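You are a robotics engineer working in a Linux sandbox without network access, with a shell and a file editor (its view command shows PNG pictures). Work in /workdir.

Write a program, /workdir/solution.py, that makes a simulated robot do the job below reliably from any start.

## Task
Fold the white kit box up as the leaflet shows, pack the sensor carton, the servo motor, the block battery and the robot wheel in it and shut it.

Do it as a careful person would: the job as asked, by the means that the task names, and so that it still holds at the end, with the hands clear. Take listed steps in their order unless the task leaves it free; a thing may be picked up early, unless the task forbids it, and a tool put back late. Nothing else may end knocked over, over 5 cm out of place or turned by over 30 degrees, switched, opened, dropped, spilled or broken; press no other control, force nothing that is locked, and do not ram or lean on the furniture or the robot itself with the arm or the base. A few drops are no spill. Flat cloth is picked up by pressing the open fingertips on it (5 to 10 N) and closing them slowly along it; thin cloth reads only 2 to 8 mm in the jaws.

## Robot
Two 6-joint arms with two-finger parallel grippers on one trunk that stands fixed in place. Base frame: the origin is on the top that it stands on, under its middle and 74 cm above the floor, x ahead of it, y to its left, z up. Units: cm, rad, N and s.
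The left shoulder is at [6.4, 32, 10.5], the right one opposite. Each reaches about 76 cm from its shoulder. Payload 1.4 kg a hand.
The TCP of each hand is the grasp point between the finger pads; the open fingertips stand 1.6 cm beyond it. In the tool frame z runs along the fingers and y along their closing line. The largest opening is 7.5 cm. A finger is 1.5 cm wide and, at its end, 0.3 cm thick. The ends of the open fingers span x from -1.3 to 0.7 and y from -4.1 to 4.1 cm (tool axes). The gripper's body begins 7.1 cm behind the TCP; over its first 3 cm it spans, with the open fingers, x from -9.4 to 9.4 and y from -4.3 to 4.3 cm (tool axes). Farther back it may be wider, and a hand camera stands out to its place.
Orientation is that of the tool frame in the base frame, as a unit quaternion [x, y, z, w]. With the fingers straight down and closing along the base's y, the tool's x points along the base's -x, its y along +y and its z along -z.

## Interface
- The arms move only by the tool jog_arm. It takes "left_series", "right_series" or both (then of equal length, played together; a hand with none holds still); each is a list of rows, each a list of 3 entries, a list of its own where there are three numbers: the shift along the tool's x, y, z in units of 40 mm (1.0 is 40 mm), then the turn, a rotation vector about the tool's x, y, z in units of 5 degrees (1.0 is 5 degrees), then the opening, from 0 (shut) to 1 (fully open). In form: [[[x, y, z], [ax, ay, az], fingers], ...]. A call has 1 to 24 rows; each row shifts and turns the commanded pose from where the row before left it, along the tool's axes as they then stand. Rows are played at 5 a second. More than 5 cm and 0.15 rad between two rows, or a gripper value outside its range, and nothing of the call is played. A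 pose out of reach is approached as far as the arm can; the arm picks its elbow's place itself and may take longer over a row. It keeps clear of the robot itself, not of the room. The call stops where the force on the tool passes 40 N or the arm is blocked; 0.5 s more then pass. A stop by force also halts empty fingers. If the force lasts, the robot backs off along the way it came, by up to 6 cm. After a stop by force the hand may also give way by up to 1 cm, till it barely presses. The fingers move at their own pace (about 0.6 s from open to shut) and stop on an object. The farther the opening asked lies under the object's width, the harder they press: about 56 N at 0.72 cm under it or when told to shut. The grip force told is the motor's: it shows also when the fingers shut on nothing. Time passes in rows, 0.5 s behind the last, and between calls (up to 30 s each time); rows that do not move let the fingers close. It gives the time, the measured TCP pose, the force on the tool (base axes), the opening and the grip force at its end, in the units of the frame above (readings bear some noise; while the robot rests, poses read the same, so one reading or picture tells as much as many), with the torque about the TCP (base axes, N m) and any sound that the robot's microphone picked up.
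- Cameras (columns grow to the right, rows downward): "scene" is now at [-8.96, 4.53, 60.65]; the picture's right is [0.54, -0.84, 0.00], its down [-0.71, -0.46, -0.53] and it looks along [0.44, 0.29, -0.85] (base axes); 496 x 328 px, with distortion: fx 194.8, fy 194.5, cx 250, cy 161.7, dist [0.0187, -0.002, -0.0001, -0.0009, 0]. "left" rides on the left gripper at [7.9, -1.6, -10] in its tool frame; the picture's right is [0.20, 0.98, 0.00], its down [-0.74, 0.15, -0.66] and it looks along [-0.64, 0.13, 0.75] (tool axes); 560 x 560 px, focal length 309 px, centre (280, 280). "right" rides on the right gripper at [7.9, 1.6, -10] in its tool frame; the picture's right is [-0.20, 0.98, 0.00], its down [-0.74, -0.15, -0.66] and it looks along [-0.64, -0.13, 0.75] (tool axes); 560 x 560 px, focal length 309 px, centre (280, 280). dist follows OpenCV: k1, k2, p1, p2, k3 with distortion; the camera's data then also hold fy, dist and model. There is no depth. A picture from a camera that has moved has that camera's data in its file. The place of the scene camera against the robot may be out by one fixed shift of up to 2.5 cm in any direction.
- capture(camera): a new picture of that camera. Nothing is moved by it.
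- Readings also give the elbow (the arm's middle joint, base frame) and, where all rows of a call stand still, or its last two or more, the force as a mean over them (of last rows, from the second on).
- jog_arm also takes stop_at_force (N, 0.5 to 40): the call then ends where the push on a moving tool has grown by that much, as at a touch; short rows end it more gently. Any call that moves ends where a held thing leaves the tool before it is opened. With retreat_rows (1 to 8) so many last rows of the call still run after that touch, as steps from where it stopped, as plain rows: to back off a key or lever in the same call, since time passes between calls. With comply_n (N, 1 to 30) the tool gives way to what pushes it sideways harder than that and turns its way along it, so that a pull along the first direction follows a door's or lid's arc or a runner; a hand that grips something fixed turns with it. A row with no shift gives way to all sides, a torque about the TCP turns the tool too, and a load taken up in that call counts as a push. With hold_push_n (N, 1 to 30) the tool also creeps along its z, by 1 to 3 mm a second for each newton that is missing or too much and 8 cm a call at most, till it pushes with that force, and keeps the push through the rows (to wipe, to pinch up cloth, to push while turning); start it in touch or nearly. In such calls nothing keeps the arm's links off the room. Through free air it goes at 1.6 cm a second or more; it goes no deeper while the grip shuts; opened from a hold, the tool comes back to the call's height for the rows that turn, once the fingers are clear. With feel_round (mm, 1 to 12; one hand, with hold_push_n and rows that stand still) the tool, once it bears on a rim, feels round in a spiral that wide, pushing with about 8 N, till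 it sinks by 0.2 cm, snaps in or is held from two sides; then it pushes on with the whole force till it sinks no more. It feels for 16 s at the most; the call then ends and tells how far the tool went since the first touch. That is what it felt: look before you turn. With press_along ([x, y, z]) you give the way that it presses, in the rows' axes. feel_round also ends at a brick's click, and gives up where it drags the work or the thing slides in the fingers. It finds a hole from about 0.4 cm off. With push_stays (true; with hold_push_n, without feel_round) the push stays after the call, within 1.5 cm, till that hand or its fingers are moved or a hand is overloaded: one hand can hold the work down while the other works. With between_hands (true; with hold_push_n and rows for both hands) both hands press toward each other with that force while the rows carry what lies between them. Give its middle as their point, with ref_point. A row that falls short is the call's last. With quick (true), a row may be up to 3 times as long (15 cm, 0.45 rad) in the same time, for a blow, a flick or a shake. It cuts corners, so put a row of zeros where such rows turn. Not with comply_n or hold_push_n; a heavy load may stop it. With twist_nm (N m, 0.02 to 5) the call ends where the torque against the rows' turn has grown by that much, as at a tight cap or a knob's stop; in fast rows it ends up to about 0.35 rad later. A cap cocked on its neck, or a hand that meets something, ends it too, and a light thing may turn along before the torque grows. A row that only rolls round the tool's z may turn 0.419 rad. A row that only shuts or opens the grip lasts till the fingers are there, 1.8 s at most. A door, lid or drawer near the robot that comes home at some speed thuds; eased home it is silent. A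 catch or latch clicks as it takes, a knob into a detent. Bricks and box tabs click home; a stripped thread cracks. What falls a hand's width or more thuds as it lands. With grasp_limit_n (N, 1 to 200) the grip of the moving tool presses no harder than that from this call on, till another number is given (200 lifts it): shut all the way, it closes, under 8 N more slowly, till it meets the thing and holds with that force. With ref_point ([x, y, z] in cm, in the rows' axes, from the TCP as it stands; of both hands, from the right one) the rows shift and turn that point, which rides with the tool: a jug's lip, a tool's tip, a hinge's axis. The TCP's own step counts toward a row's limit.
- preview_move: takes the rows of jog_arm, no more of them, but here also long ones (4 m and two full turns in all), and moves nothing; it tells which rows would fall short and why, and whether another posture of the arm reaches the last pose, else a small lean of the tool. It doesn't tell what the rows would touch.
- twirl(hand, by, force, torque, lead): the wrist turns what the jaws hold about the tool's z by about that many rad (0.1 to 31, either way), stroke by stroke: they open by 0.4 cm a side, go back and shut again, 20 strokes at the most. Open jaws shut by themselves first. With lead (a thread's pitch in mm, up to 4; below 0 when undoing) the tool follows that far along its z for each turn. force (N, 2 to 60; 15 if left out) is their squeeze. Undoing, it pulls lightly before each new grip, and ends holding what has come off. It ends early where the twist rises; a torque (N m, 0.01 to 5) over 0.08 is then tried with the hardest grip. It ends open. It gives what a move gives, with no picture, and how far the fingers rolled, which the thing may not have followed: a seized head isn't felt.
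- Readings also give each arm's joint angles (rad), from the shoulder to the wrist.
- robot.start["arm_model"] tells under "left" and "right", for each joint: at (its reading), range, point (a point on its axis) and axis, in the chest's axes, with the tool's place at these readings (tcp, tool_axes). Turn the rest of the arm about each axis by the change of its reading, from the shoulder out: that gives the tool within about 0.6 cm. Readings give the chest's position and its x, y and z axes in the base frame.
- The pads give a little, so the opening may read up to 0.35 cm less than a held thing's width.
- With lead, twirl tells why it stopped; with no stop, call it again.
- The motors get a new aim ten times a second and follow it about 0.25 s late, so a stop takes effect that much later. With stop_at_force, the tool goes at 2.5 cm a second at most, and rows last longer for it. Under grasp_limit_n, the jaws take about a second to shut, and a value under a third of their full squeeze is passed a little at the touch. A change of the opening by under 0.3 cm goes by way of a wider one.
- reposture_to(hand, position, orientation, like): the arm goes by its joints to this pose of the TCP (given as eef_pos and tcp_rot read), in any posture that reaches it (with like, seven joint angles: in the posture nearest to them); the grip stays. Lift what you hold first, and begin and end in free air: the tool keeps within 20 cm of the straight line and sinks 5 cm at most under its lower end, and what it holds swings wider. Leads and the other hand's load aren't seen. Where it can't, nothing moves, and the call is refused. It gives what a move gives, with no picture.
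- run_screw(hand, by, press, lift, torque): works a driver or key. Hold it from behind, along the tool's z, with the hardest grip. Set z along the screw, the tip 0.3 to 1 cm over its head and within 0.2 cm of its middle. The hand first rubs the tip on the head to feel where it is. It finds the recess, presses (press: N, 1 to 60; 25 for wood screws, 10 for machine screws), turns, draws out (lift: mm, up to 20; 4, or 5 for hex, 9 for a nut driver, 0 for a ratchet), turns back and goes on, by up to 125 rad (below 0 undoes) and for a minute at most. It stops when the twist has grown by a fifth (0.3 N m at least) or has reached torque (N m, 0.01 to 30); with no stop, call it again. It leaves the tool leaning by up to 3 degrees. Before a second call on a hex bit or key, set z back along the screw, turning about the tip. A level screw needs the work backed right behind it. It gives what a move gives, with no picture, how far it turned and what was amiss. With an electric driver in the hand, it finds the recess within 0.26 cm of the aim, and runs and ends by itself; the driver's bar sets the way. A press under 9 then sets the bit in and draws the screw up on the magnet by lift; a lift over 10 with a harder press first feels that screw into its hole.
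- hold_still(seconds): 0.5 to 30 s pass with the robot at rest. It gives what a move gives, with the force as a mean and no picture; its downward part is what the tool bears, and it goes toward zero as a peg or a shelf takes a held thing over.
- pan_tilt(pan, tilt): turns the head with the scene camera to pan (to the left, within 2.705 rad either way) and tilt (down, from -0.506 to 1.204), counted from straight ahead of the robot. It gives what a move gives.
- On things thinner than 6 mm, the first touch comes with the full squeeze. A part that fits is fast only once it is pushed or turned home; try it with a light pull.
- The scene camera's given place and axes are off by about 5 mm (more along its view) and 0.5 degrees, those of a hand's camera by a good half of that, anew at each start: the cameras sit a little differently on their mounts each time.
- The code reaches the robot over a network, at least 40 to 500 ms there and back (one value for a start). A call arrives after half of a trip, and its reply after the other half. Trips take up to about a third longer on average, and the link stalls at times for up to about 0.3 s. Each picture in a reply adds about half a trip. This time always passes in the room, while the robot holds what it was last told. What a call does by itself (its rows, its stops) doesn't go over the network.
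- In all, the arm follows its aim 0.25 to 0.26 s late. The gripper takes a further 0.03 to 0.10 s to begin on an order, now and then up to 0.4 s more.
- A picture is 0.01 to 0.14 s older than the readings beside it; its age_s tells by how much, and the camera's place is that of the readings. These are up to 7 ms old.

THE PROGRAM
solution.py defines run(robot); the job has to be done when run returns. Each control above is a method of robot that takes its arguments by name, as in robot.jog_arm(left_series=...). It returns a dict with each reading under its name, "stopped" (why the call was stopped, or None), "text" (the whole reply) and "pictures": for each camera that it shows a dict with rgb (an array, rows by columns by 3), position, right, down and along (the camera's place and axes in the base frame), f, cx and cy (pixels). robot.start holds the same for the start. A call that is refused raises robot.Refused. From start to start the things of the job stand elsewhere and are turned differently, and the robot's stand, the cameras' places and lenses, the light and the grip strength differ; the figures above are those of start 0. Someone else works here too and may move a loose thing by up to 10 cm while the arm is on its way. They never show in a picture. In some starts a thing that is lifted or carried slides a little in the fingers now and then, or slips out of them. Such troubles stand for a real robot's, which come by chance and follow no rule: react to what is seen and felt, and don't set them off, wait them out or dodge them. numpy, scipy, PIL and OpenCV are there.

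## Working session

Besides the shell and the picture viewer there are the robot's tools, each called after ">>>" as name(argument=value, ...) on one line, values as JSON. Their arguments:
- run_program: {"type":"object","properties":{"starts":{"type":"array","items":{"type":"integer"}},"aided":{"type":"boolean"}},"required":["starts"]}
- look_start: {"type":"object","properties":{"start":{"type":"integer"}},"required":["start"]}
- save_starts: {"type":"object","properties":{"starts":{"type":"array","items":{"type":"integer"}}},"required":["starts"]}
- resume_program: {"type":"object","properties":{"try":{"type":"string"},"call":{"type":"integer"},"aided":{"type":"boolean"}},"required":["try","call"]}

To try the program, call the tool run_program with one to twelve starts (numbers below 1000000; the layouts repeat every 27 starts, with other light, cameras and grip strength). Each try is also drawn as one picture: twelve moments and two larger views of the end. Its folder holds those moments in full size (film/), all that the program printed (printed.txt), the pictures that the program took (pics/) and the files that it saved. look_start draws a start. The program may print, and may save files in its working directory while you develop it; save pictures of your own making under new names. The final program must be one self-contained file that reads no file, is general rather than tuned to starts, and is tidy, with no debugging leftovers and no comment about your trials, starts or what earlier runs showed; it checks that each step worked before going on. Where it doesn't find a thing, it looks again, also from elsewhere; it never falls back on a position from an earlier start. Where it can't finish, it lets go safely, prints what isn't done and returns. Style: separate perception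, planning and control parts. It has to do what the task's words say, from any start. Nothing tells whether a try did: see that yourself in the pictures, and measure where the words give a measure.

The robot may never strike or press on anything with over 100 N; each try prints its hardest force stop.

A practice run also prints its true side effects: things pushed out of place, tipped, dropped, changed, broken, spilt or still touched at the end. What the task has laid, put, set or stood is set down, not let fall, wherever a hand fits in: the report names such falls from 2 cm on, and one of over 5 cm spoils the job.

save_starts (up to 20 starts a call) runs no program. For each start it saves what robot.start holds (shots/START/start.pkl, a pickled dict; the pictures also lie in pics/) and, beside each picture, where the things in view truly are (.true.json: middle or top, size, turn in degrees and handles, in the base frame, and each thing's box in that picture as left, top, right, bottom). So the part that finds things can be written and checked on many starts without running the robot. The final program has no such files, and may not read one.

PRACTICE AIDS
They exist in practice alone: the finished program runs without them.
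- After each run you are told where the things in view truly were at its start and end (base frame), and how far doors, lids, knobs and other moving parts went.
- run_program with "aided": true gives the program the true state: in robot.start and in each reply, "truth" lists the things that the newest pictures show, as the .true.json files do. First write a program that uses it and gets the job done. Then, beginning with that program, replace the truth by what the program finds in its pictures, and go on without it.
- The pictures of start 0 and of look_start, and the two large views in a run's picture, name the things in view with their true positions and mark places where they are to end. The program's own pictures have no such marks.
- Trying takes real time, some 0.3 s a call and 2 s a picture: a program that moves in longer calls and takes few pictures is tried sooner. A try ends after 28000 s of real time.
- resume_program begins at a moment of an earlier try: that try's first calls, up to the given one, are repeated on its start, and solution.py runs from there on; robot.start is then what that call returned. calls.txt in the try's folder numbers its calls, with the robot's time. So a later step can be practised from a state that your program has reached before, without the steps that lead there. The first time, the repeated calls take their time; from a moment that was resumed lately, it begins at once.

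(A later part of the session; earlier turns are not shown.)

```bash
cd /workdir; ls; wc src/*.py dev/*.py tools/*.py; ls runs | tail -20; cat mk.sh
```

```text
__pycache__
dev
exp
last.sh
mim
mk.sh
pics
runs
shots
solution.py
src
start0
tools
view
   229   1441   9936 src/a_geometry.py
   354   2363  18545 src/b_track.py
   194   1263  10304 src/c_plan.py
   521   3836  28267 src/c_shapes.py
   226   1670  14649 src/c_zplanner.py
   132    770   7183 src/d_control.py
   392   1642  17686 src/e_job.py
   124    891   6459 dev/ctl.py
   135   1335  10408 dev/harness.py
    59    480   2486 dev/kin.py
    59    172   3882 tools/ba.py
    20    109   1375 tools/brief.py
     8     34    586 tools/calls.py
     4     43    308 tools/ed.py
    19     95   1188 tools/keep.py
    20     87   1209 tools/lag.py
    17     80   1083 tools/latch.py
    18     77   1308 tools/lib.py
    16     51    753 tools/logs.py
    23    127   1624 tools/map.py
    14     58    788 tools/mont.py
    18     49   1014 tools/rect.py
    28    115   1685 tools/relook.py
    17     78   1271 tools/resume.py
    28    153   1944 tools/selfcol.py
     3     12    199 tools/src.py
    13     55   1030 tools/tips.py
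  2691  17086 147170 total
039_start23
039_start33
039_start4
039_start5
039_start6
040_start12
040_start22
040_start23
040_start5
040_start6
041_start10
041_start12
041_start22
041_start23
041_start3
041_start4
041_start5
041_start6
042_start5
043_start5
#!/bin/bash
cat src/[a-e]_*.py dev/harness.py "$@" > solution.py; python3 -m py_compile solution.py
```

```bash
cd /workdir; cat src/a_geometry.py
```

```text
"""Folds the kit box, packs the four parts into it and shuts it.

Lengths are in cm, angles of hinges in degrees, other angles in rad. The box frame has u toward the
front wall, v to the left of that and z up, with its origin on the table under the middle of the bottom.
"""
import collections
import contextlib
import copy
import functools
import itertools
import re

import cv2
import numpy as np
from scipy.ndimage import map_coordinates
from scipy.sparse import coo_matrix
from scipy.sparse.csgraph import dijkstra
from scipy.spatial import ConvexHull
from scipy.spatial.transform import Rotation

# ======================================================================================================
# Models: the arms, the hands and the box
# ======================================================================================================

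HANDS = ('left', 'right')
SIDE = {'left': 1, 'right': -1}
OTHER = {'left': 'right', 'right': 'left'}
X, Y, Z = np.eye(3)


def unit(v):
    v = np.asarray(v, float)
    return v / (np.linalg.norm(v, axis=-1, keepdims=True) + 1e-12)


def skew(v):
    return np.array([[0, -v[2], v[1]], [v[2], 0, -v[0]], [-v[1], v[0], 0]])


def turn(axis, angle):
    """Rotation matrices about a unit axis, for one angle or an array of them."""
    k, a = skew(axis), np.asarray(angle, float)[..., None, None]
    return np.eye(3) + np.sin(a) * k + (1 - np.cos(a)) * (k @ k)


def from_rotvec(w):
    return cv2.Rodrigues(np.array(w, float))[0]


def to_rotvec(R):
    return Rotation.from_matrix(R).as_rotvec()


def frame(fingers, closing):
    """The tool's axes for these directions of the fingers and of their closing line."""
    z = unit(fingers)
    y = unit(np.asarray(closing, float) - z * (z @ closing))
    return np.array([skew(y) @ z, y, z]).T


JOINT_MIN = np.array([-2.583, -1.536, 0.035, -1.536, 0.035, -2.059])
JOINT_MAX = np.array([3.019, 2.059, 3.054, 1.536, 3.107, 2.059])
JOINT_STIFFNESS = np.array([80, 80, 80, 10.5, 10.5, 10.5])
JOINT_LAG = np.radians([0.28, 0.55, 0.5, 0.52, 0.52, 0.4])
PARKED = np.array([-0.1, -0.1, 1.6, 1.2, 1.57, 0])
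UPPER_ARM, FOREARM, WRIST = 26.4, np.array([24.5, 0, 6.0]), 7.4
WRIST_TO_TCP = np.array([4.4, 0, 16.63])
FLANGE = turn(Y, np.pi / 2)
FULL_OPENING = 7.5
JAW_STEP = 0.33  # the least change of the opening that the jaws make directly
TIP_Z = 1.6
CAMERA_PLACE = {hand: np.array([7.9, -1.6 * s, -10]) for hand, s in SIDE.items()}
CAMERA_AXES = {hand: Rotation.from_matrix(np.array([[0.2 * s, 0.98, 0], [-0.74, 0.15 * s, -0.66], [-0.64, 0.13 * s, 0.75]]).T).as_matrix()
               for hand, s in SIDE.items()}


def shoulder(hand):
    return np.array([6.0, 30.0 * SIDE[hand], 10.5])


def arm_chain(hand, q):
    """Points on the six joint axes, these axes, and the TCP's position and axes."""
    s, q = -SIDE[hand], np.moveaxis(np.asarray(q, float), -1, 0)
    base = turn(Z, s * q[0])
    upper = base @ turn(Y, q[1])
    fore = upper @ turn(Y, q[2] - np.pi / 2)
    link = fore @ turn(Y, q[3])
    wrist = link @ turn(Z, -s * (q[4] - np.pi / 2))
    R = wrist @ turn(X, s * q[5]) @ FLANGE
    points = [shoulder(hand) + 0 * base[..., 0], shoulder(hand) + 2 * base[..., 0]]
    points.append(points[-1] + UPPER_ARM * upper[..., 2])
    points.append(points[-1] + fore @ FOREARM)
    points += [points[-1] + WRIST * link[..., 0]] * 2
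    axes = [s * base[..., 2], base[..., 1], base[..., 1], base[..., 1], -s * link[..., 2], s * wrist[..., 0]]
    return points, axes, points[-1] + R @ WRIST_TO_TCP, R


def forward(hand, q):
    return arm_chain(hand, q)[2:]


def inverse(hand, p, R):
    """Joint angles for TCP poses, and their margin to the nearest limit (negative: out of reach)."""
    s = -SIDE[hand]
    w = p - R @ WRIST_TO_TCP - shoulder(hand)
    azimuth = np.arctan2(w[..., 1], w[..., 0])
    M = turn(Z, -azimuth) @ R @ FLANGE.T
    yaw = np.arcsin(np.clip(M[..., 1, 0], -1, 1))
    pitch = (np.arctan2(-M[..., 2, 0], M[..., 0, 0]) + np.pi / 2) % (2 * np.pi) - np.pi / 2
    N = turn(Z, -yaw) @ turn(Y, -pitch) @ M
    out = np.hypot(w[..., 0], w[..., 1]) - 2 - WRIST * np.cos(pitch)
    up = w[..., 2] + WRIST * np.sin(pitch)
    span, fore = np.hypot(out, up), np.linalg.norm(FOREARM)
    bend = np.arccos(np.clip((span ** 2 - UPPER_ARM ** 2 - fore ** 2) / (2 * UPPER_ARM * fore), -1, 1))
    lift = np.arctan2(out, up) - np.arctan2(fore * np.sin(bend), UPPER_ARM + fore * np.cos(bend))
    elbow = bend + np.arctan2(FOREARM[2], FOREARM[0])
    q = np.stack([s * azimuth, lift, elbow, pitch - lift - elbow + np.pi / 2, np.pi / 2 - s * yaw,
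                  s * np.arctan2(N[..., 2, 1], N[..., 1, 1])], -1)
    margin = np.minimum(np.minimum(q - JOINT_MIN, JOINT_MAX - q).min(-1), (UPPER_ARM + fore - span) / 8)
    return q, margin


def jacobian(hand, q, at):
    """Motion (rows: shift, turn) of the tool at the place `at` for each joint (columns)."""
    points, axes, _, _ = arm_chain(hand, q)
    return np.array([np.r_[np.cross(a, at - p), a] for p, a in zip(points, axes)]).T


def within_limits(hand, q):
    """Joint angles inside their ranges that keep the fingertips where these angles have them."""
    low, high = JOINT_MIN + 0.02, JOINT_MAX - 0.02
    if ((q >= low) & (q <= high)).all():
        return q
    p, R = forward(hand, q)
    target = p + R @ fingertip(0, 0)
    for _ in range(6):
        q = np.clip(q, low, high)
        p, R = forward(hand, q)
        J = jacobian(hand, q, target)[:3] * ((q > low) & (q < high))
        q = q + J.T @ np.linalg.solve(J @ J.T + 4 * np.eye(3), target - p - R @ fingertip(0, 0))
    return np.clip(q, low, high)


def fingertip(finger, opening):
    """The end of a finger (+1 or -1; 0 for the point between them) in the tool frame."""
    return np.array([0.1, finger * opening / 2, TIP_Z])


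# Cross-sections of a finger from its tip back: z, x of the back edge, and its thickness.
FINGER_SECTIONS = ((1.6, -0.5, 0.22), (-1.45, -3.8, 0.62), (-3.3, -6.3, 1.45), (-4.4, -9.2, 1.9), (-7.1, -9.4, 2.7))
FINGER_FRONT = 0.7


class Panel:
    """A rigid piece of the blank: its outline lying flat, its hinge and the edges that are cut."""

    def __init__(self, parent, pivot, axis, outline, cuts):
        self.parent, self.outline = parent, np.array(outline, float)
        self.pivot, self.axis = np.array([*pivot, CARD / 2]), np.array([*axis, 0.0])
        ends = np.roll(self.outline, -1, 0)
        normals = unit((ends - self.outline) @ [[0, -1], [1, 0]])
        self.normals = normals * np.sign(((self.outline - self.outline.mean(0)) * normals).sum(1))[:, None]
        self.cuts = [(self.outline[i], ends[i], self.normals[i]) for i in cuts]


CARD = 0.3
HALF_WIDTH, HALF_LENGTH, WALL = 8.15, 6.66, 4.69


def blank_panels():
    def both(half):
        return half + [(u, -v) for u, v in half[::-1]]

    panels = {
        'bottom': Panel(None, (0, 0), (0, 0), both([(6.66, 8.15), (-6.66, 8.15)]), ()),
        'front wall': Panel('bottom', (6.66, 0), (0, -1), both([(11.35, 8.27), (7.2, 8.27), (6.66, 8.15)]), (0, 4)),
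        'wall top': Panel('front wall', (11.35, 0), (0, -1), both([(12.03, 7.85), (11.35, 7.88)]), ()),
        'inner wall': Panel('wall top', (12.03, 0), (0, -1), both([(16.4, 7.55), (12.03, 7.85)]), (0, 2)),
        'back wall': Panel('bottom', (-6.66, 0), (0, 1), both([(-6.66, 8.14), (-11.38, 8.14)]), (0, 2)),
        'lid': Panel('back wall', (-11.38, 0), (0, 1), both([(-11.38, 7.72), (-23.63, 7.72)]), ()),
        'flap': Panel('lid', (-23.63, 0), (0, 1), both([(-23.63, 7.17), (-27.48, 6.08)]), (0, 1, 2)),
    }
    panels['inner wall'].cuts.append((np.array([16.4, -2.75]), np.array([16.4, 2.75]), X[:2]))
    for s in (1, -1):
        m = np.array([1, s])
        panels['side', s] = Panel('bottom', m * (0, 8.15), (s, 0),
                                  m * [(6.33, 8.15), (6.33, 12.84), (-6.33, 12.84), (-6.33, 8.15)], (1,))
        panels['front ear', s] = Panel(('side', s), m * (6.33, 10), (0, -1), m * [
            (6.33, 8.47), (12.24, 8.47), (12.24, 11.62), (10.25, 12.64), (6.33, 12.64)], range(4))
        panels['back ear', s] = Panel(('side', s), m * (-6.33, 10), (0, 1), m * [
            (-6.33, 8.48), (-11.78, 8.48), (-11.78, 11.62), (-9.78, 12.65), (-6.33, 12.65)], range(4))
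        panels['wing', s] = Panel('lid', m * (-17, 7.72), (s, 0), m * [
            (-12.1, 7.72), (-12.2, 8.45), (-12.75, 9.25), (-13.6, 10.0), (-14.8, 10.8), (-16.35, 11.55),
            (-21.45, 11.53), (-22.85, 7.72)], range(7))
        panels['inner wall'].cuts.append((m * (16.72, 2.9), m * (16.72, 6.05), X[:2]))
        panels['bottom'].cuts += [(m * (5.76, 2.58), m * (5.76, 6.32), X[:2]), (m * (6.24, 2.58), m * (6.24, 6.32), -X[:2])]
    return panels


PANELS = blank_panels()
HINGES = [name for name in PANELS if name != 'bottom']
WALLS = ('side', 1), ('side', -1)
FRONT_PARTS = 'front wall', 'wall top', 'inner wall'
FRONT_EARS, BACK_EARS = ((('front ear', 1), ('front ear', -1)), (('back ear', 1), ('back ear', -1)))
LID_EDGES = ('wing', 1), ('wing', -1), 'flap'
LID_PARTS = 'back wall', 'lid', *LID_EDGES

# The parts to pack: their length, width and height, and their place in the box. The wheel is round.
PARTS = {'sensor carton': ((5.4, 3.6, 1.8), (2.0, -3.2)), 'servo motor': ((5.4, 4.1, 2.0), (-2.8, -3.2)),
         'block battery': ((4.6, 2.6, 1.7), (2.3, 3.2)), 'robot wheel': ((4.8, 4.8, 1.8), (-2.5, 3.2))}


@functools.lru_cache(maxsize=4096)
def bent(name, angle):
    panel = PANELS[name]
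    R = turn(panel.axis, np.radians(angle))
    return R, panel.pivot - R @ panel.pivot


def placement(name, angles):
    """The rotation and the shift that take a panel from the flat blank to its place in the box frame."""
    if name == 'bottom':
        return np.eye(3), np.zeros(3)
    (R, t), (S, u) = placement(PANELS[name].parent, angles), bent(name, float(angles.get(name, 0)))
    return R @ S, t + R @ u


def fold(angles):
    return {name: placement(name, angles) for name in PANELS}
```

```bash
cd /workdir; cat src/b_track.py
```

```text
# ======================================================================================================
# Perception
# ======================================================================================================

class View:
    """A picture with its camera."""

    def __init__(self, picture):
        self.rgb = np.asarray(picture['rgb'])
        self.position = np.array(picture['position'], float)
        self.axes = Rotation.from_matrix(np.column_stack([picture[k] for k in ('right', 'down', 'along')])).as_matrix()
        self.focal = np.array([picture['f'], picture.get('fy', picture['f'])])
        self.centre = np.array([picture['cx'], picture['cy']])
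        self.radial = np.array(picture.get('dist', [0, 0]), float)[:2]
        self.size = np.array(self.rgb.shape[1::-1])
        self.hidden = np.zeros(self.rgb.shape[:2], np.uint8)

    @classmethod
    def planned(cls, hand, p, R):
        """What a hand's camera would take with the TCP at this pose."""
        right, down, along = (R @ CAMERA_AXES[hand]).T
        return cls(dict(rgb=np.empty((560, 560, 0)), position=p + R @ CAMERA_PLACE[hand], right=right, down=down, along=along, f=309, cx=280, cy=280))

    def pixels(self, local):
        """Where points given in the camera's axes show."""
        xy = local[..., :2] / np.maximum(local[..., 2:], 0.5)
        r2 = np.minimum((xy ** 2).sum(-1, keepdims=True), 4)
        return xy * (1 + self.radial[0] * r2 + self.radial[1] * r2 ** 2) * self.focal + self.centre

    def project(self, points):
        return self.pixels((points - self.position) @ self.axes)

    def hide(self, points):
        """Marks the convex hull of these points as hidden by the robot."""
        if ((points - self.position) @ self.axes[:, 2]).min() > 0.5:
            hull = cv2.convexHull(np.clip(self.project(points), -5000, 5000).astype(np.int32))
            cv2.fillConvexPoly(self.hidden, hull, 1)
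            cv2.polylines(self.hidden, [hull], True, 1, int(self.size[0] / 40))

    def hide_balls(self, centres, radii):
        local = (centres - self.position) @ self.axes
        for pixel, (x, y, z), radius in zip(self.pixels(local), local, radii):
            if z > 1 and np.hypot(x, y) < 1.6 * z + radius:
                size = (radius + 0.7) * self.focal[0] * np.sqrt(x * x + y * y + z * z) / z ** 2
                cv2.circle(self.hidden, tuple(int(c) for c in pixel), int(size), 1, -1)

    def sees(self, pixels):
        inside = ((pixels > 3) & (pixels < self.size - 4)).all(-1)
        i = np.clip(pixels, 0, self.size - 1).astype(int)
        return inside & (self.hidden[i[..., 1], i[..., 0]] == 0)


def sample(image, pixels):
    return map_coordinates(image, [pixels[..., 1], pixels[..., 0]], order=1, mode='nearest')


def edge_samples(spacing=0.35):
    """Points along all cut edges of the flat blank: panel index, place, and outward direction."""
    rows = []
    for i, panel in enumerate(PANELS.values()):
        for a, b, normal in panel.cuts:
            n = int(np.linalg.norm(b - a) / spacing)
            rows += [(i, *(a + (b - a) * (k + 0.5) / n), CARD / 2, *normal, 0) for k in range(n)]
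    rows = np.array(rows)
    return rows[:, 0].astype(int), rows[:, 1:4], rows[:, 4:]


EDGE_PANEL, EDGE_POINT, EDGE_OUTWARD = edge_samples()


def covered(points, eye, placed):
    """Which points of the box frame lie behind a panel, seen from the eye."""
    result = np.zeros(len(points), bool)
    for name, (R, t) in placed.items():
        panel, start, end = PANELS[name], (eye - t) @ R, (points - t) @ R
        ray = end - start
        for height in (0, CARD):
            share = (height - start[2]) / np.where(abs(ray[:, 2]) < 1e-9, 1e-9, ray[:, 2])
            hit = start[:2] + share[:, None] * ray[:, :2]
            within = (hit @ panel.normals.T - (panel.outline * panel.normals).sum(1) < 0.05).all(1)
            result |= within & (share > 0) & ((1 - share) * np.linalg.norm(ray, axis=1) > 0.15) & \
                ((abs(end[:, 2] - CARD / 2) > CARD / 2 + 0.01) | (height == CARD * (start[2] > 0)))
    return result


class Edges:
    """The cut edges of the box as a camera at this pose in the box frame should show them."""

    def __init__(self, view, eye, axes, angles):
        placed = fold(angles)
        R = np.array([placed[name][0] for name in PANELS])[EDGE_PANEL]
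        t = np.array([placed[name][1] for name in PANELS])[EDGE_PANEL]
        middle = np.einsum('nij,nj->ni', R, EDGE_POINT) + t
        outward = np.einsum('nij,nj->ni', R, EDGE_OUTWARD)
        toward = unit(eye - middle)
        facing = (toward * R[:, :, 2]).sum(1)
        points = middle + R[:, :, 2] * np.sign(facing)[:, None] * CARD / 2
        local = (points - eye) @ axes
        pixels = view.pixels(local)
        along = unit(view.pixels(local + 0.05 * np.cross(R[:, :, 2], outward) @ axes) - pixels)
        normals = along @ [[0, 1], [-1, 0]]
        normals *= np.sign(((view.pixels(local + 0.05 * outward @ axes) - pixels) * normals).sum(1))[:, None]
        cut_shows = (toward * outward).sum(1) > 0.15
        keep = view.sees(pixels) & (local[:, 2] > 4) & ((abs(facing) > 0.12) | cut_shows) & ~covered(points, eye, placed)
        self.placed, self.view, self.axes = placed, view, axes
        self.panel, self.points, self.local = EDGE_PANEL[keep], points[keep], local[keep]
        self.pixels, self.normals = pixels[keep], normals[keep]
        self.darkens = (cut_shows | ((R[:, 2, 2] > 0.95) & (middle[:, 2] < 1)))[keep]

    def shift(self, motion):
        """How the edges move in the picture as their points move like this in the box frame."""
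        return (self.view.pixels(self.local + 1e-3 * motion @ self.axes) - self.pixels) / 1e-3

    def shifts(self, eye, hinges):
        """Picture motion for a shift and a turn of the camera and for each of these hinges."""
        motions = [-np.broadcast_to(a, self.points.shape) for a in (X, Y, Z)]
        motions += [np.cross(self.points - eye, a) for a in (X, Y, Z)]
        for name in hinges:
            R, t = self.placed[name]
            moved = np.isin(self.panel, CARRIED[name])[:, None]
            motions.append(moved * np.cross(R @ PANELS[name].axis, self.points - R @ PANELS[name].pivot - t) * np.pi / 180)
        return np.stack([self.shift(m) for m in motions], -1)


def carried_by(name):
    return [list(PANELS).index(name)] + [i for k, p in PANELS.items() if p.parent == name for i in carried_by(k)]


CARRIED = {name: carried_by(name) for name in HINGES}


class EdgeFit:
    """Fits the camera's pose in the box frame and some hinge angles to the card's edges in a picture."""

    def __init__(self, view, eye, axes, angles, hinges, covariance):
        self.view, self.eye, self.axes, self.angles, self.hinges = view, eye, axes, angles, hinges
        self.prior, self.prior_weight = covariance, np.linalg.inv(covariance)
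        self.image = np.log(view.rgb[..., 2].astype(np.float32) + 25)
        self.sharp = cv2.GaussianBlur(self.image, (0, 0), 0.8)
        self.rng = np.random.default_rng(0)

    def state(self, x):
        angles = {**self.angles, **{name: self.angles.get(name, 0) + a for name, a in zip(self.hinges, x[6:])}}
        return self.eye + x[:3], from_rotvec(x[3:6]) @ self.axes, angles

    def edges(self, x):
        eye, axes, angles = self.state(x)
        edges = Edges(self.view, eye, axes, angles)
        return edges, edges.shifts(eye, self.hinges)

    def search(self, x, covariance, blur, count, keep):
        """The best few of many random guesses, judged on a blurred picture."""
        edges, shifts = self.edges(x)
        pick = self.rng.permutation(len(edges.pixels))[:160]
        soft = cv2.GaussianBlur(self.image, (0, 0), blur)
        slope = np.dstack([cv2.Sobel(soft, cv2.CV_32F, 1, 0), cv2.Sobel(soft, cv2.CV_32F, 0, 1)]) * blur / 8
        slope[self.view.hidden > 0] = 0
        slope[[0, -1]], slope[:, [0, -1]] = 0, 0
        steps = self.rng.standard_normal((count, len(x))) @ np.linalg.cholesky(covariance).T
        steps[0] = 0
        moved = edges.pixels[pick] + (steps @ shifts[pick].reshape(-1, len(x)).T).reshape(count, -1, 2)
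        i = np.clip(moved + 0.5, 0, self.view.size - 1).astype(int)
        fall = -(slope[i[..., 1], i[..., 0]] * edges.normals[pick]).sum(-1)
        score = np.tanh(np.where(edges.darkens[pick], fall, abs(fall) / 2) / 0.05).sum(1)
        score -= 0.3 * (((x + steps) @ self.prior_weight) * (x + steps)).sum(1)
        chosen = []
        for k in np.argsort(-score)[:200]:
            if len(chosen) < keep and all(np.linalg.norm(moved[k] - moved[j], axis=1).mean() > 2 * blur for j in chosen):
                chosen.append(k)
        return x + steps[chosen]

    def refine(self, x, reaches):
        """Draws each edge to the nearest step in the picture, in ever shorter reaches."""
        for reach in reaches:
            edges, shifts = self.edges(x)
            offsets = np.arange(-reach - 1, reach + 1.01, 0.5)
            values = sample(self.sharp, edges.pixels[:, None] + edges.normals[:, None] * offsets[:, None])
            fall = values[:, :-2] - values[:, 2:]
            fall = np.where(edges.darkens[:, None], fall, abs(fall))
            best = (np.minimum(fall, 0.12 + fall / 8) * np.exp(-0.5 * (offsets[1:-1] / reach) ** 2))[:, 1:-1].argmax(1) + 1
            before, peak, after = (fall[np.arange(len(best)), best + k] for k in (-1, 0, 1))
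            found = offsets[best + 1] + 0.25 * np.clip((after - before) / (2 * peak - before - after + 1e-6), -2, 2)
            strength = np.clip((peak - 0.015) / 0.03, 0, 1)
            J = np.einsum('ni,nik->nk', edges.normals, shifts)
            step = np.zeros(len(x))
            for _ in range(5):
                weight = strength / (1 + ((found - J @ step) / (0.3 * reach)) ** 2) / max(1.5, reach / 3) ** 2
                information = J.T @ (J * weight[:, None]) + self.prior_weight
                step = np.linalg.solve(information, J.T @ (weight * found) - self.prior_weight @ x)
            x = x + step
        matched = (abs(found - J @ step) < 1.0) & (strength > 0.5)
        return dict(x=x, covariance=np.linalg.inv(information), edges=edges, matched=matched,
                    score=matched.sum() - 0.5 * (~matched & edges.darkens).sum() - x @ self.prior_weight @ x)

    def solve(self):
        x = np.zeros(len(self.prior))
        edges, shifts = self.edges(x)
        if len(edges.pixels) < 20:
            return None
        spread = np.sqrt(np.einsum('nik,kl,nil->n', shifts, self.prior, shifts).mean())
        starts, covariance = [x], self.prior * 1.5
        for blur, count in ((6, 8000), (3, 3000)):
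            if spread > blur:
                starts = [y for start in starts for y in self.search(start, covariance, blur, count, 5 if len(starts) == 1 else 1)]
                J = shifts.reshape(-1, len(x))
                covariance = np.linalg.inv(self.prior_weight + 3 * J.T @ J / len(J) / (2 * blur) ** 2)
        fits = [self.refine(start, (8, 6, 4, 3, 2)) for start in starts if len(self.edges(start)[0].pixels) >= 20]
        return max(fits, key=lambda fit: fit['score'], default=None)


class Estimate:
    """A Kalman filter over the errors of both arms and the pose of the box on the table.

    Each arm has 18 errors: its joints' zeros, the seat of its hand and the seat of its base.
    """

    ARM_SPREAD = np.r_[[0.012] * 3, [0.04] * 3, [0.25] * 3, [0.02] * 3, [0.3] * 3, [0.01] * 3]
    PICTURE_SPREAD = np.r_[[0.07] * 3, [0.003] * 3]
    SLOT = {'left': slice(0, 18), 'right': slice(18, 36), 'box': slice(36, 39)}

    def __init__(self):
        self.x = np.zeros(39)
        self.covariance = np.diag(np.r_[self.ARM_SPREAD, self.ARM_SPREAD, 1, 1, 1] ** 2)
        self.camera_seat = {hand: np.zeros(3) for hand in HANDS}
        self.angles = {name: 0.0 for name in HINGES}
        self.angle_spread = {name: 0.0 for name in HINGES}

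    @property
    def origin(self):
        return np.array([*self.x[36:38], 0])

    @property
    def heading(self):
        return turn(Z, self.x[38])

    def place_box(self, pose, shift, twist):
        self.x[36:] = pose
        self.covariance[36:], self.covariance[:, 36:] = 0, 0
        self.box_may_have_moved(shift, twist)

    def box_may_have_moved(self, shift, twist):
        self.covariance[36:, 36:] += np.diag([shift, shift, twist]) ** 2

    def expect(self, name, angle, spread):
        self.angles[name], self.angle_spread[name] = angle, spread

    @staticmethod
    def sensitivity(hand, q, at):
        points, _, _, R = arm_chain(hand, q)
        seat = np.block([[R, -skew(at - points[-1]) @ R], [0 * R, R]])
        base = np.block([[np.eye(3), -skew(at - shoulder(hand) * [1, 1, 0])], [0 * R, np.eye(3)]])
        return np.hstack([jacobian(hand, q, at), seat, base])

    def true_pose(self, hand, q):
        """Where the TCP truly is when the joints read q."""
        x = self.x[self.SLOT[hand]]
        points, _, _, R = arm_chain(hand, q + x[:6])
        wrist, R, lean = points[-1] + R @ x[6:9], R @ from_rotvec(x[9:12]), from_rotvec(x[15:])
        foot = shoulder(hand) * [1, 1, 0]
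        return foot + x[12:15] + lean @ (wrist + R @ (WRIST_TO_TCP - self.camera_seat[hand]) - foot), lean @ R

    def joints_for(self, hand, p, R):
        """The joint readings at which the TCP truly has this pose."""
        x = self.x[self.SLOT[hand]]
        foot, lean = shoulder(hand) * [1, 1, 0], from_rotvec(x[15:])
        wrist = foot + (p - R @ (WRIST_TO_TCP - self.camera_seat[hand]) - foot - x[12:15]) @ lean
        R = lean.T @ R @ from_rotvec(x[9:12]).T
        return inverse(hand, wrist + R @ (WRIST_TO_TCP - x[6:9]), R)[0] - x[:6]

    def correct(self, view, hand, q):
        """Moves the camera of a hand's picture to where it truly is."""
        (p, R), (true_p, true_R) = forward(hand, q), self.true_pose(hand, q)
        view.position = true_p + true_R @ ((view.position - p) @ R + self.camera_seat[hand])
        view.axes = true_R @ R.T @ view.axes

    def observation(self, hand, q, position):
        """How the state moves a hand camera against the box, in the box's axes."""
        H = np.zeros((6, 39))
        H[:, self.SLOT[hand]] = self.sensitivity(hand, q, position)
        H[:2, 36:38], H[:3, 38], H[5, 38] = -np.eye(2), np.cross(position - self.origin, Z), -1
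        return np.kron(np.eye(2), self.heading.T) @ H

    def prior(self, view, hand, q):
        """The hinges that may have turned, and how unsure they and the camera's pose against the box are."""
        H = self.observation(hand, q, view.position)
        hinges = [name for name in HINGES if self.angle_spread[name] > 0]
        prior = np.diag(np.r_[self.PICTURE_SPREAD, [self.angle_spread[name] for name in hinges]] ** 2)
        prior[:6, :6] += H @ self.covariance @ H.T
        return H, hinges, prior

    def doubt_after(self, view, hand, q, wanted):
        """How unsure the wanted hinges would be after this view, and how many points of edges it would show."""
        _, hinges, prior = self.prior(view, hand, q)
        eye = (view.position - self.origin) @ self.heading
        edges = Edges(view, eye, self.heading.T @ view.axes, self.angles)
        J = np.einsum('ni,nik->nk', edges.normals, edges.shifts(eye, hinges)) * np.where(edges.darkens, 0.3, 0.1)[:, None]
        spread = np.sqrt(np.diag(np.linalg.inv(J.T @ J + np.linalg.inv(prior))))[6:]
        return sum(spread[hinges.index(name)] for name in wanted), edges.darkens.sum()

    def fit_box(self, view, hand, q):
        """Fits the box in a corrected picture and, if it matches, takes in what that tells."""
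        H, hinges, prior = self.prior(view, hand, q)
        fitter = EdgeFit(view, (view.position - self.origin) @ self.heading, self.heading.T @ view.axes,
                         self.angles, hinges, prior)
        fit = self.last_fit = fitter.solve()
        if fit is None or fit['matched'].sum() < 40 or fit['matched'][fit['edges'].darkens].mean() < 0.6:
            return False
        gain = self.covariance @ H.T @ np.linalg.inv(prior[:6, :6])
        self.x = self.x + gain @ fit['x'][:6]
        self.covariance = self.covariance - gain @ (prior - fit['covariance'])[:6, :6] @ gain.T
        self.angles = fitter.state(fit['x'])[2]
        for name, variance in zip(hinges, np.diag(fit['covariance'])[6:]):
            self.angle_spread[name] = max(np.sqrt(variance), 0.7)
        return True


def hide_own_hand(view, p, R, opening):
    for finger in (1, -1):
        for a, b in zip(FINGER_SECTIONS, FINGER_SECTIONS[1:]):
            corners = [(x, finger * (opening / 2 + y), z) for z, back, thick in (a, b) for x in (FINGER_FRONT, back) for y in (0, thick)]
            view.hide(p + np.array(corners) @ R.T)
    view.hide(p + np.array(list(itertools.product((-9.4, 0.9), (-5.2, 5.2), (-6.3, -12)))) @ R.T)


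# The ends of the open fingers as their outlines show them to the hand's camera, in the tool frame.
OUTLINED_TIPS = np.array([[0.56, -3.96, 1.55], [0.56, 3.96, 1.55]])


def fingertip_pixel(grey, near):
    """The end of the dark finger that points up the picture near this pixel, or None."""
    left, top = (near - [26, 26]).astype(int)
    window = cv2.resize(grey[top:top + 60, left:left + 52], None, fx=4, fy=4, interpolation=cv2.INTER_LINEAR)
    dark, bright = np.percentile(window, 6), np.median(window[:100])
    labels = cv2.connectedComponents((window < (dark + bright) / 2).astype(np.uint8))[1]
    rows, columns = np.nonzero(labels == np.bincount(labels[-1], minlength=2)[1:].argmax() + 1)
    if bright - dark < 35 or len(rows) < 1500 or not 20 < rows.min() < 190:
        return None
    end = np.sort(rows)[20]
    return np.array([left + (columns[(rows > end + 6) & (rows < end + 24)].mean() + 0.5) / 4, top + (end + 0.5) / 4]) - 0.5


def camera_seat_error(grey, view, p, R):
    """How far the hand's camera sits from its stated place, in the tool's axes, judged by the open fingers."""
    tips = p + OUTLINED_TIPS @ R.T
    stated = view.project(tips)
    seen = [fingertip_pixel(grey, pixel) for pixel in stated]
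    if any(pixel is None for pixel in seen):
        return None
    motions = [np.broadcast_to(-a, tips.shape) for a in R.T] + [np.cross(tips - view.position, view.axes[:, 2])]
    J = np.column_stack([(view.project(tips + 1e-3 * m) - stated).ravel() / 1e-3 for m in motions])
    weights = np.diag(1 / np.array([0.3, 0.3, 0.3, 0.006]) ** 2)
    return np.linalg.solve(J.T @ J / 0.25 + weights, J.T @ (np.array(seen) - stated).ravel() / 0.25)[:3]
```

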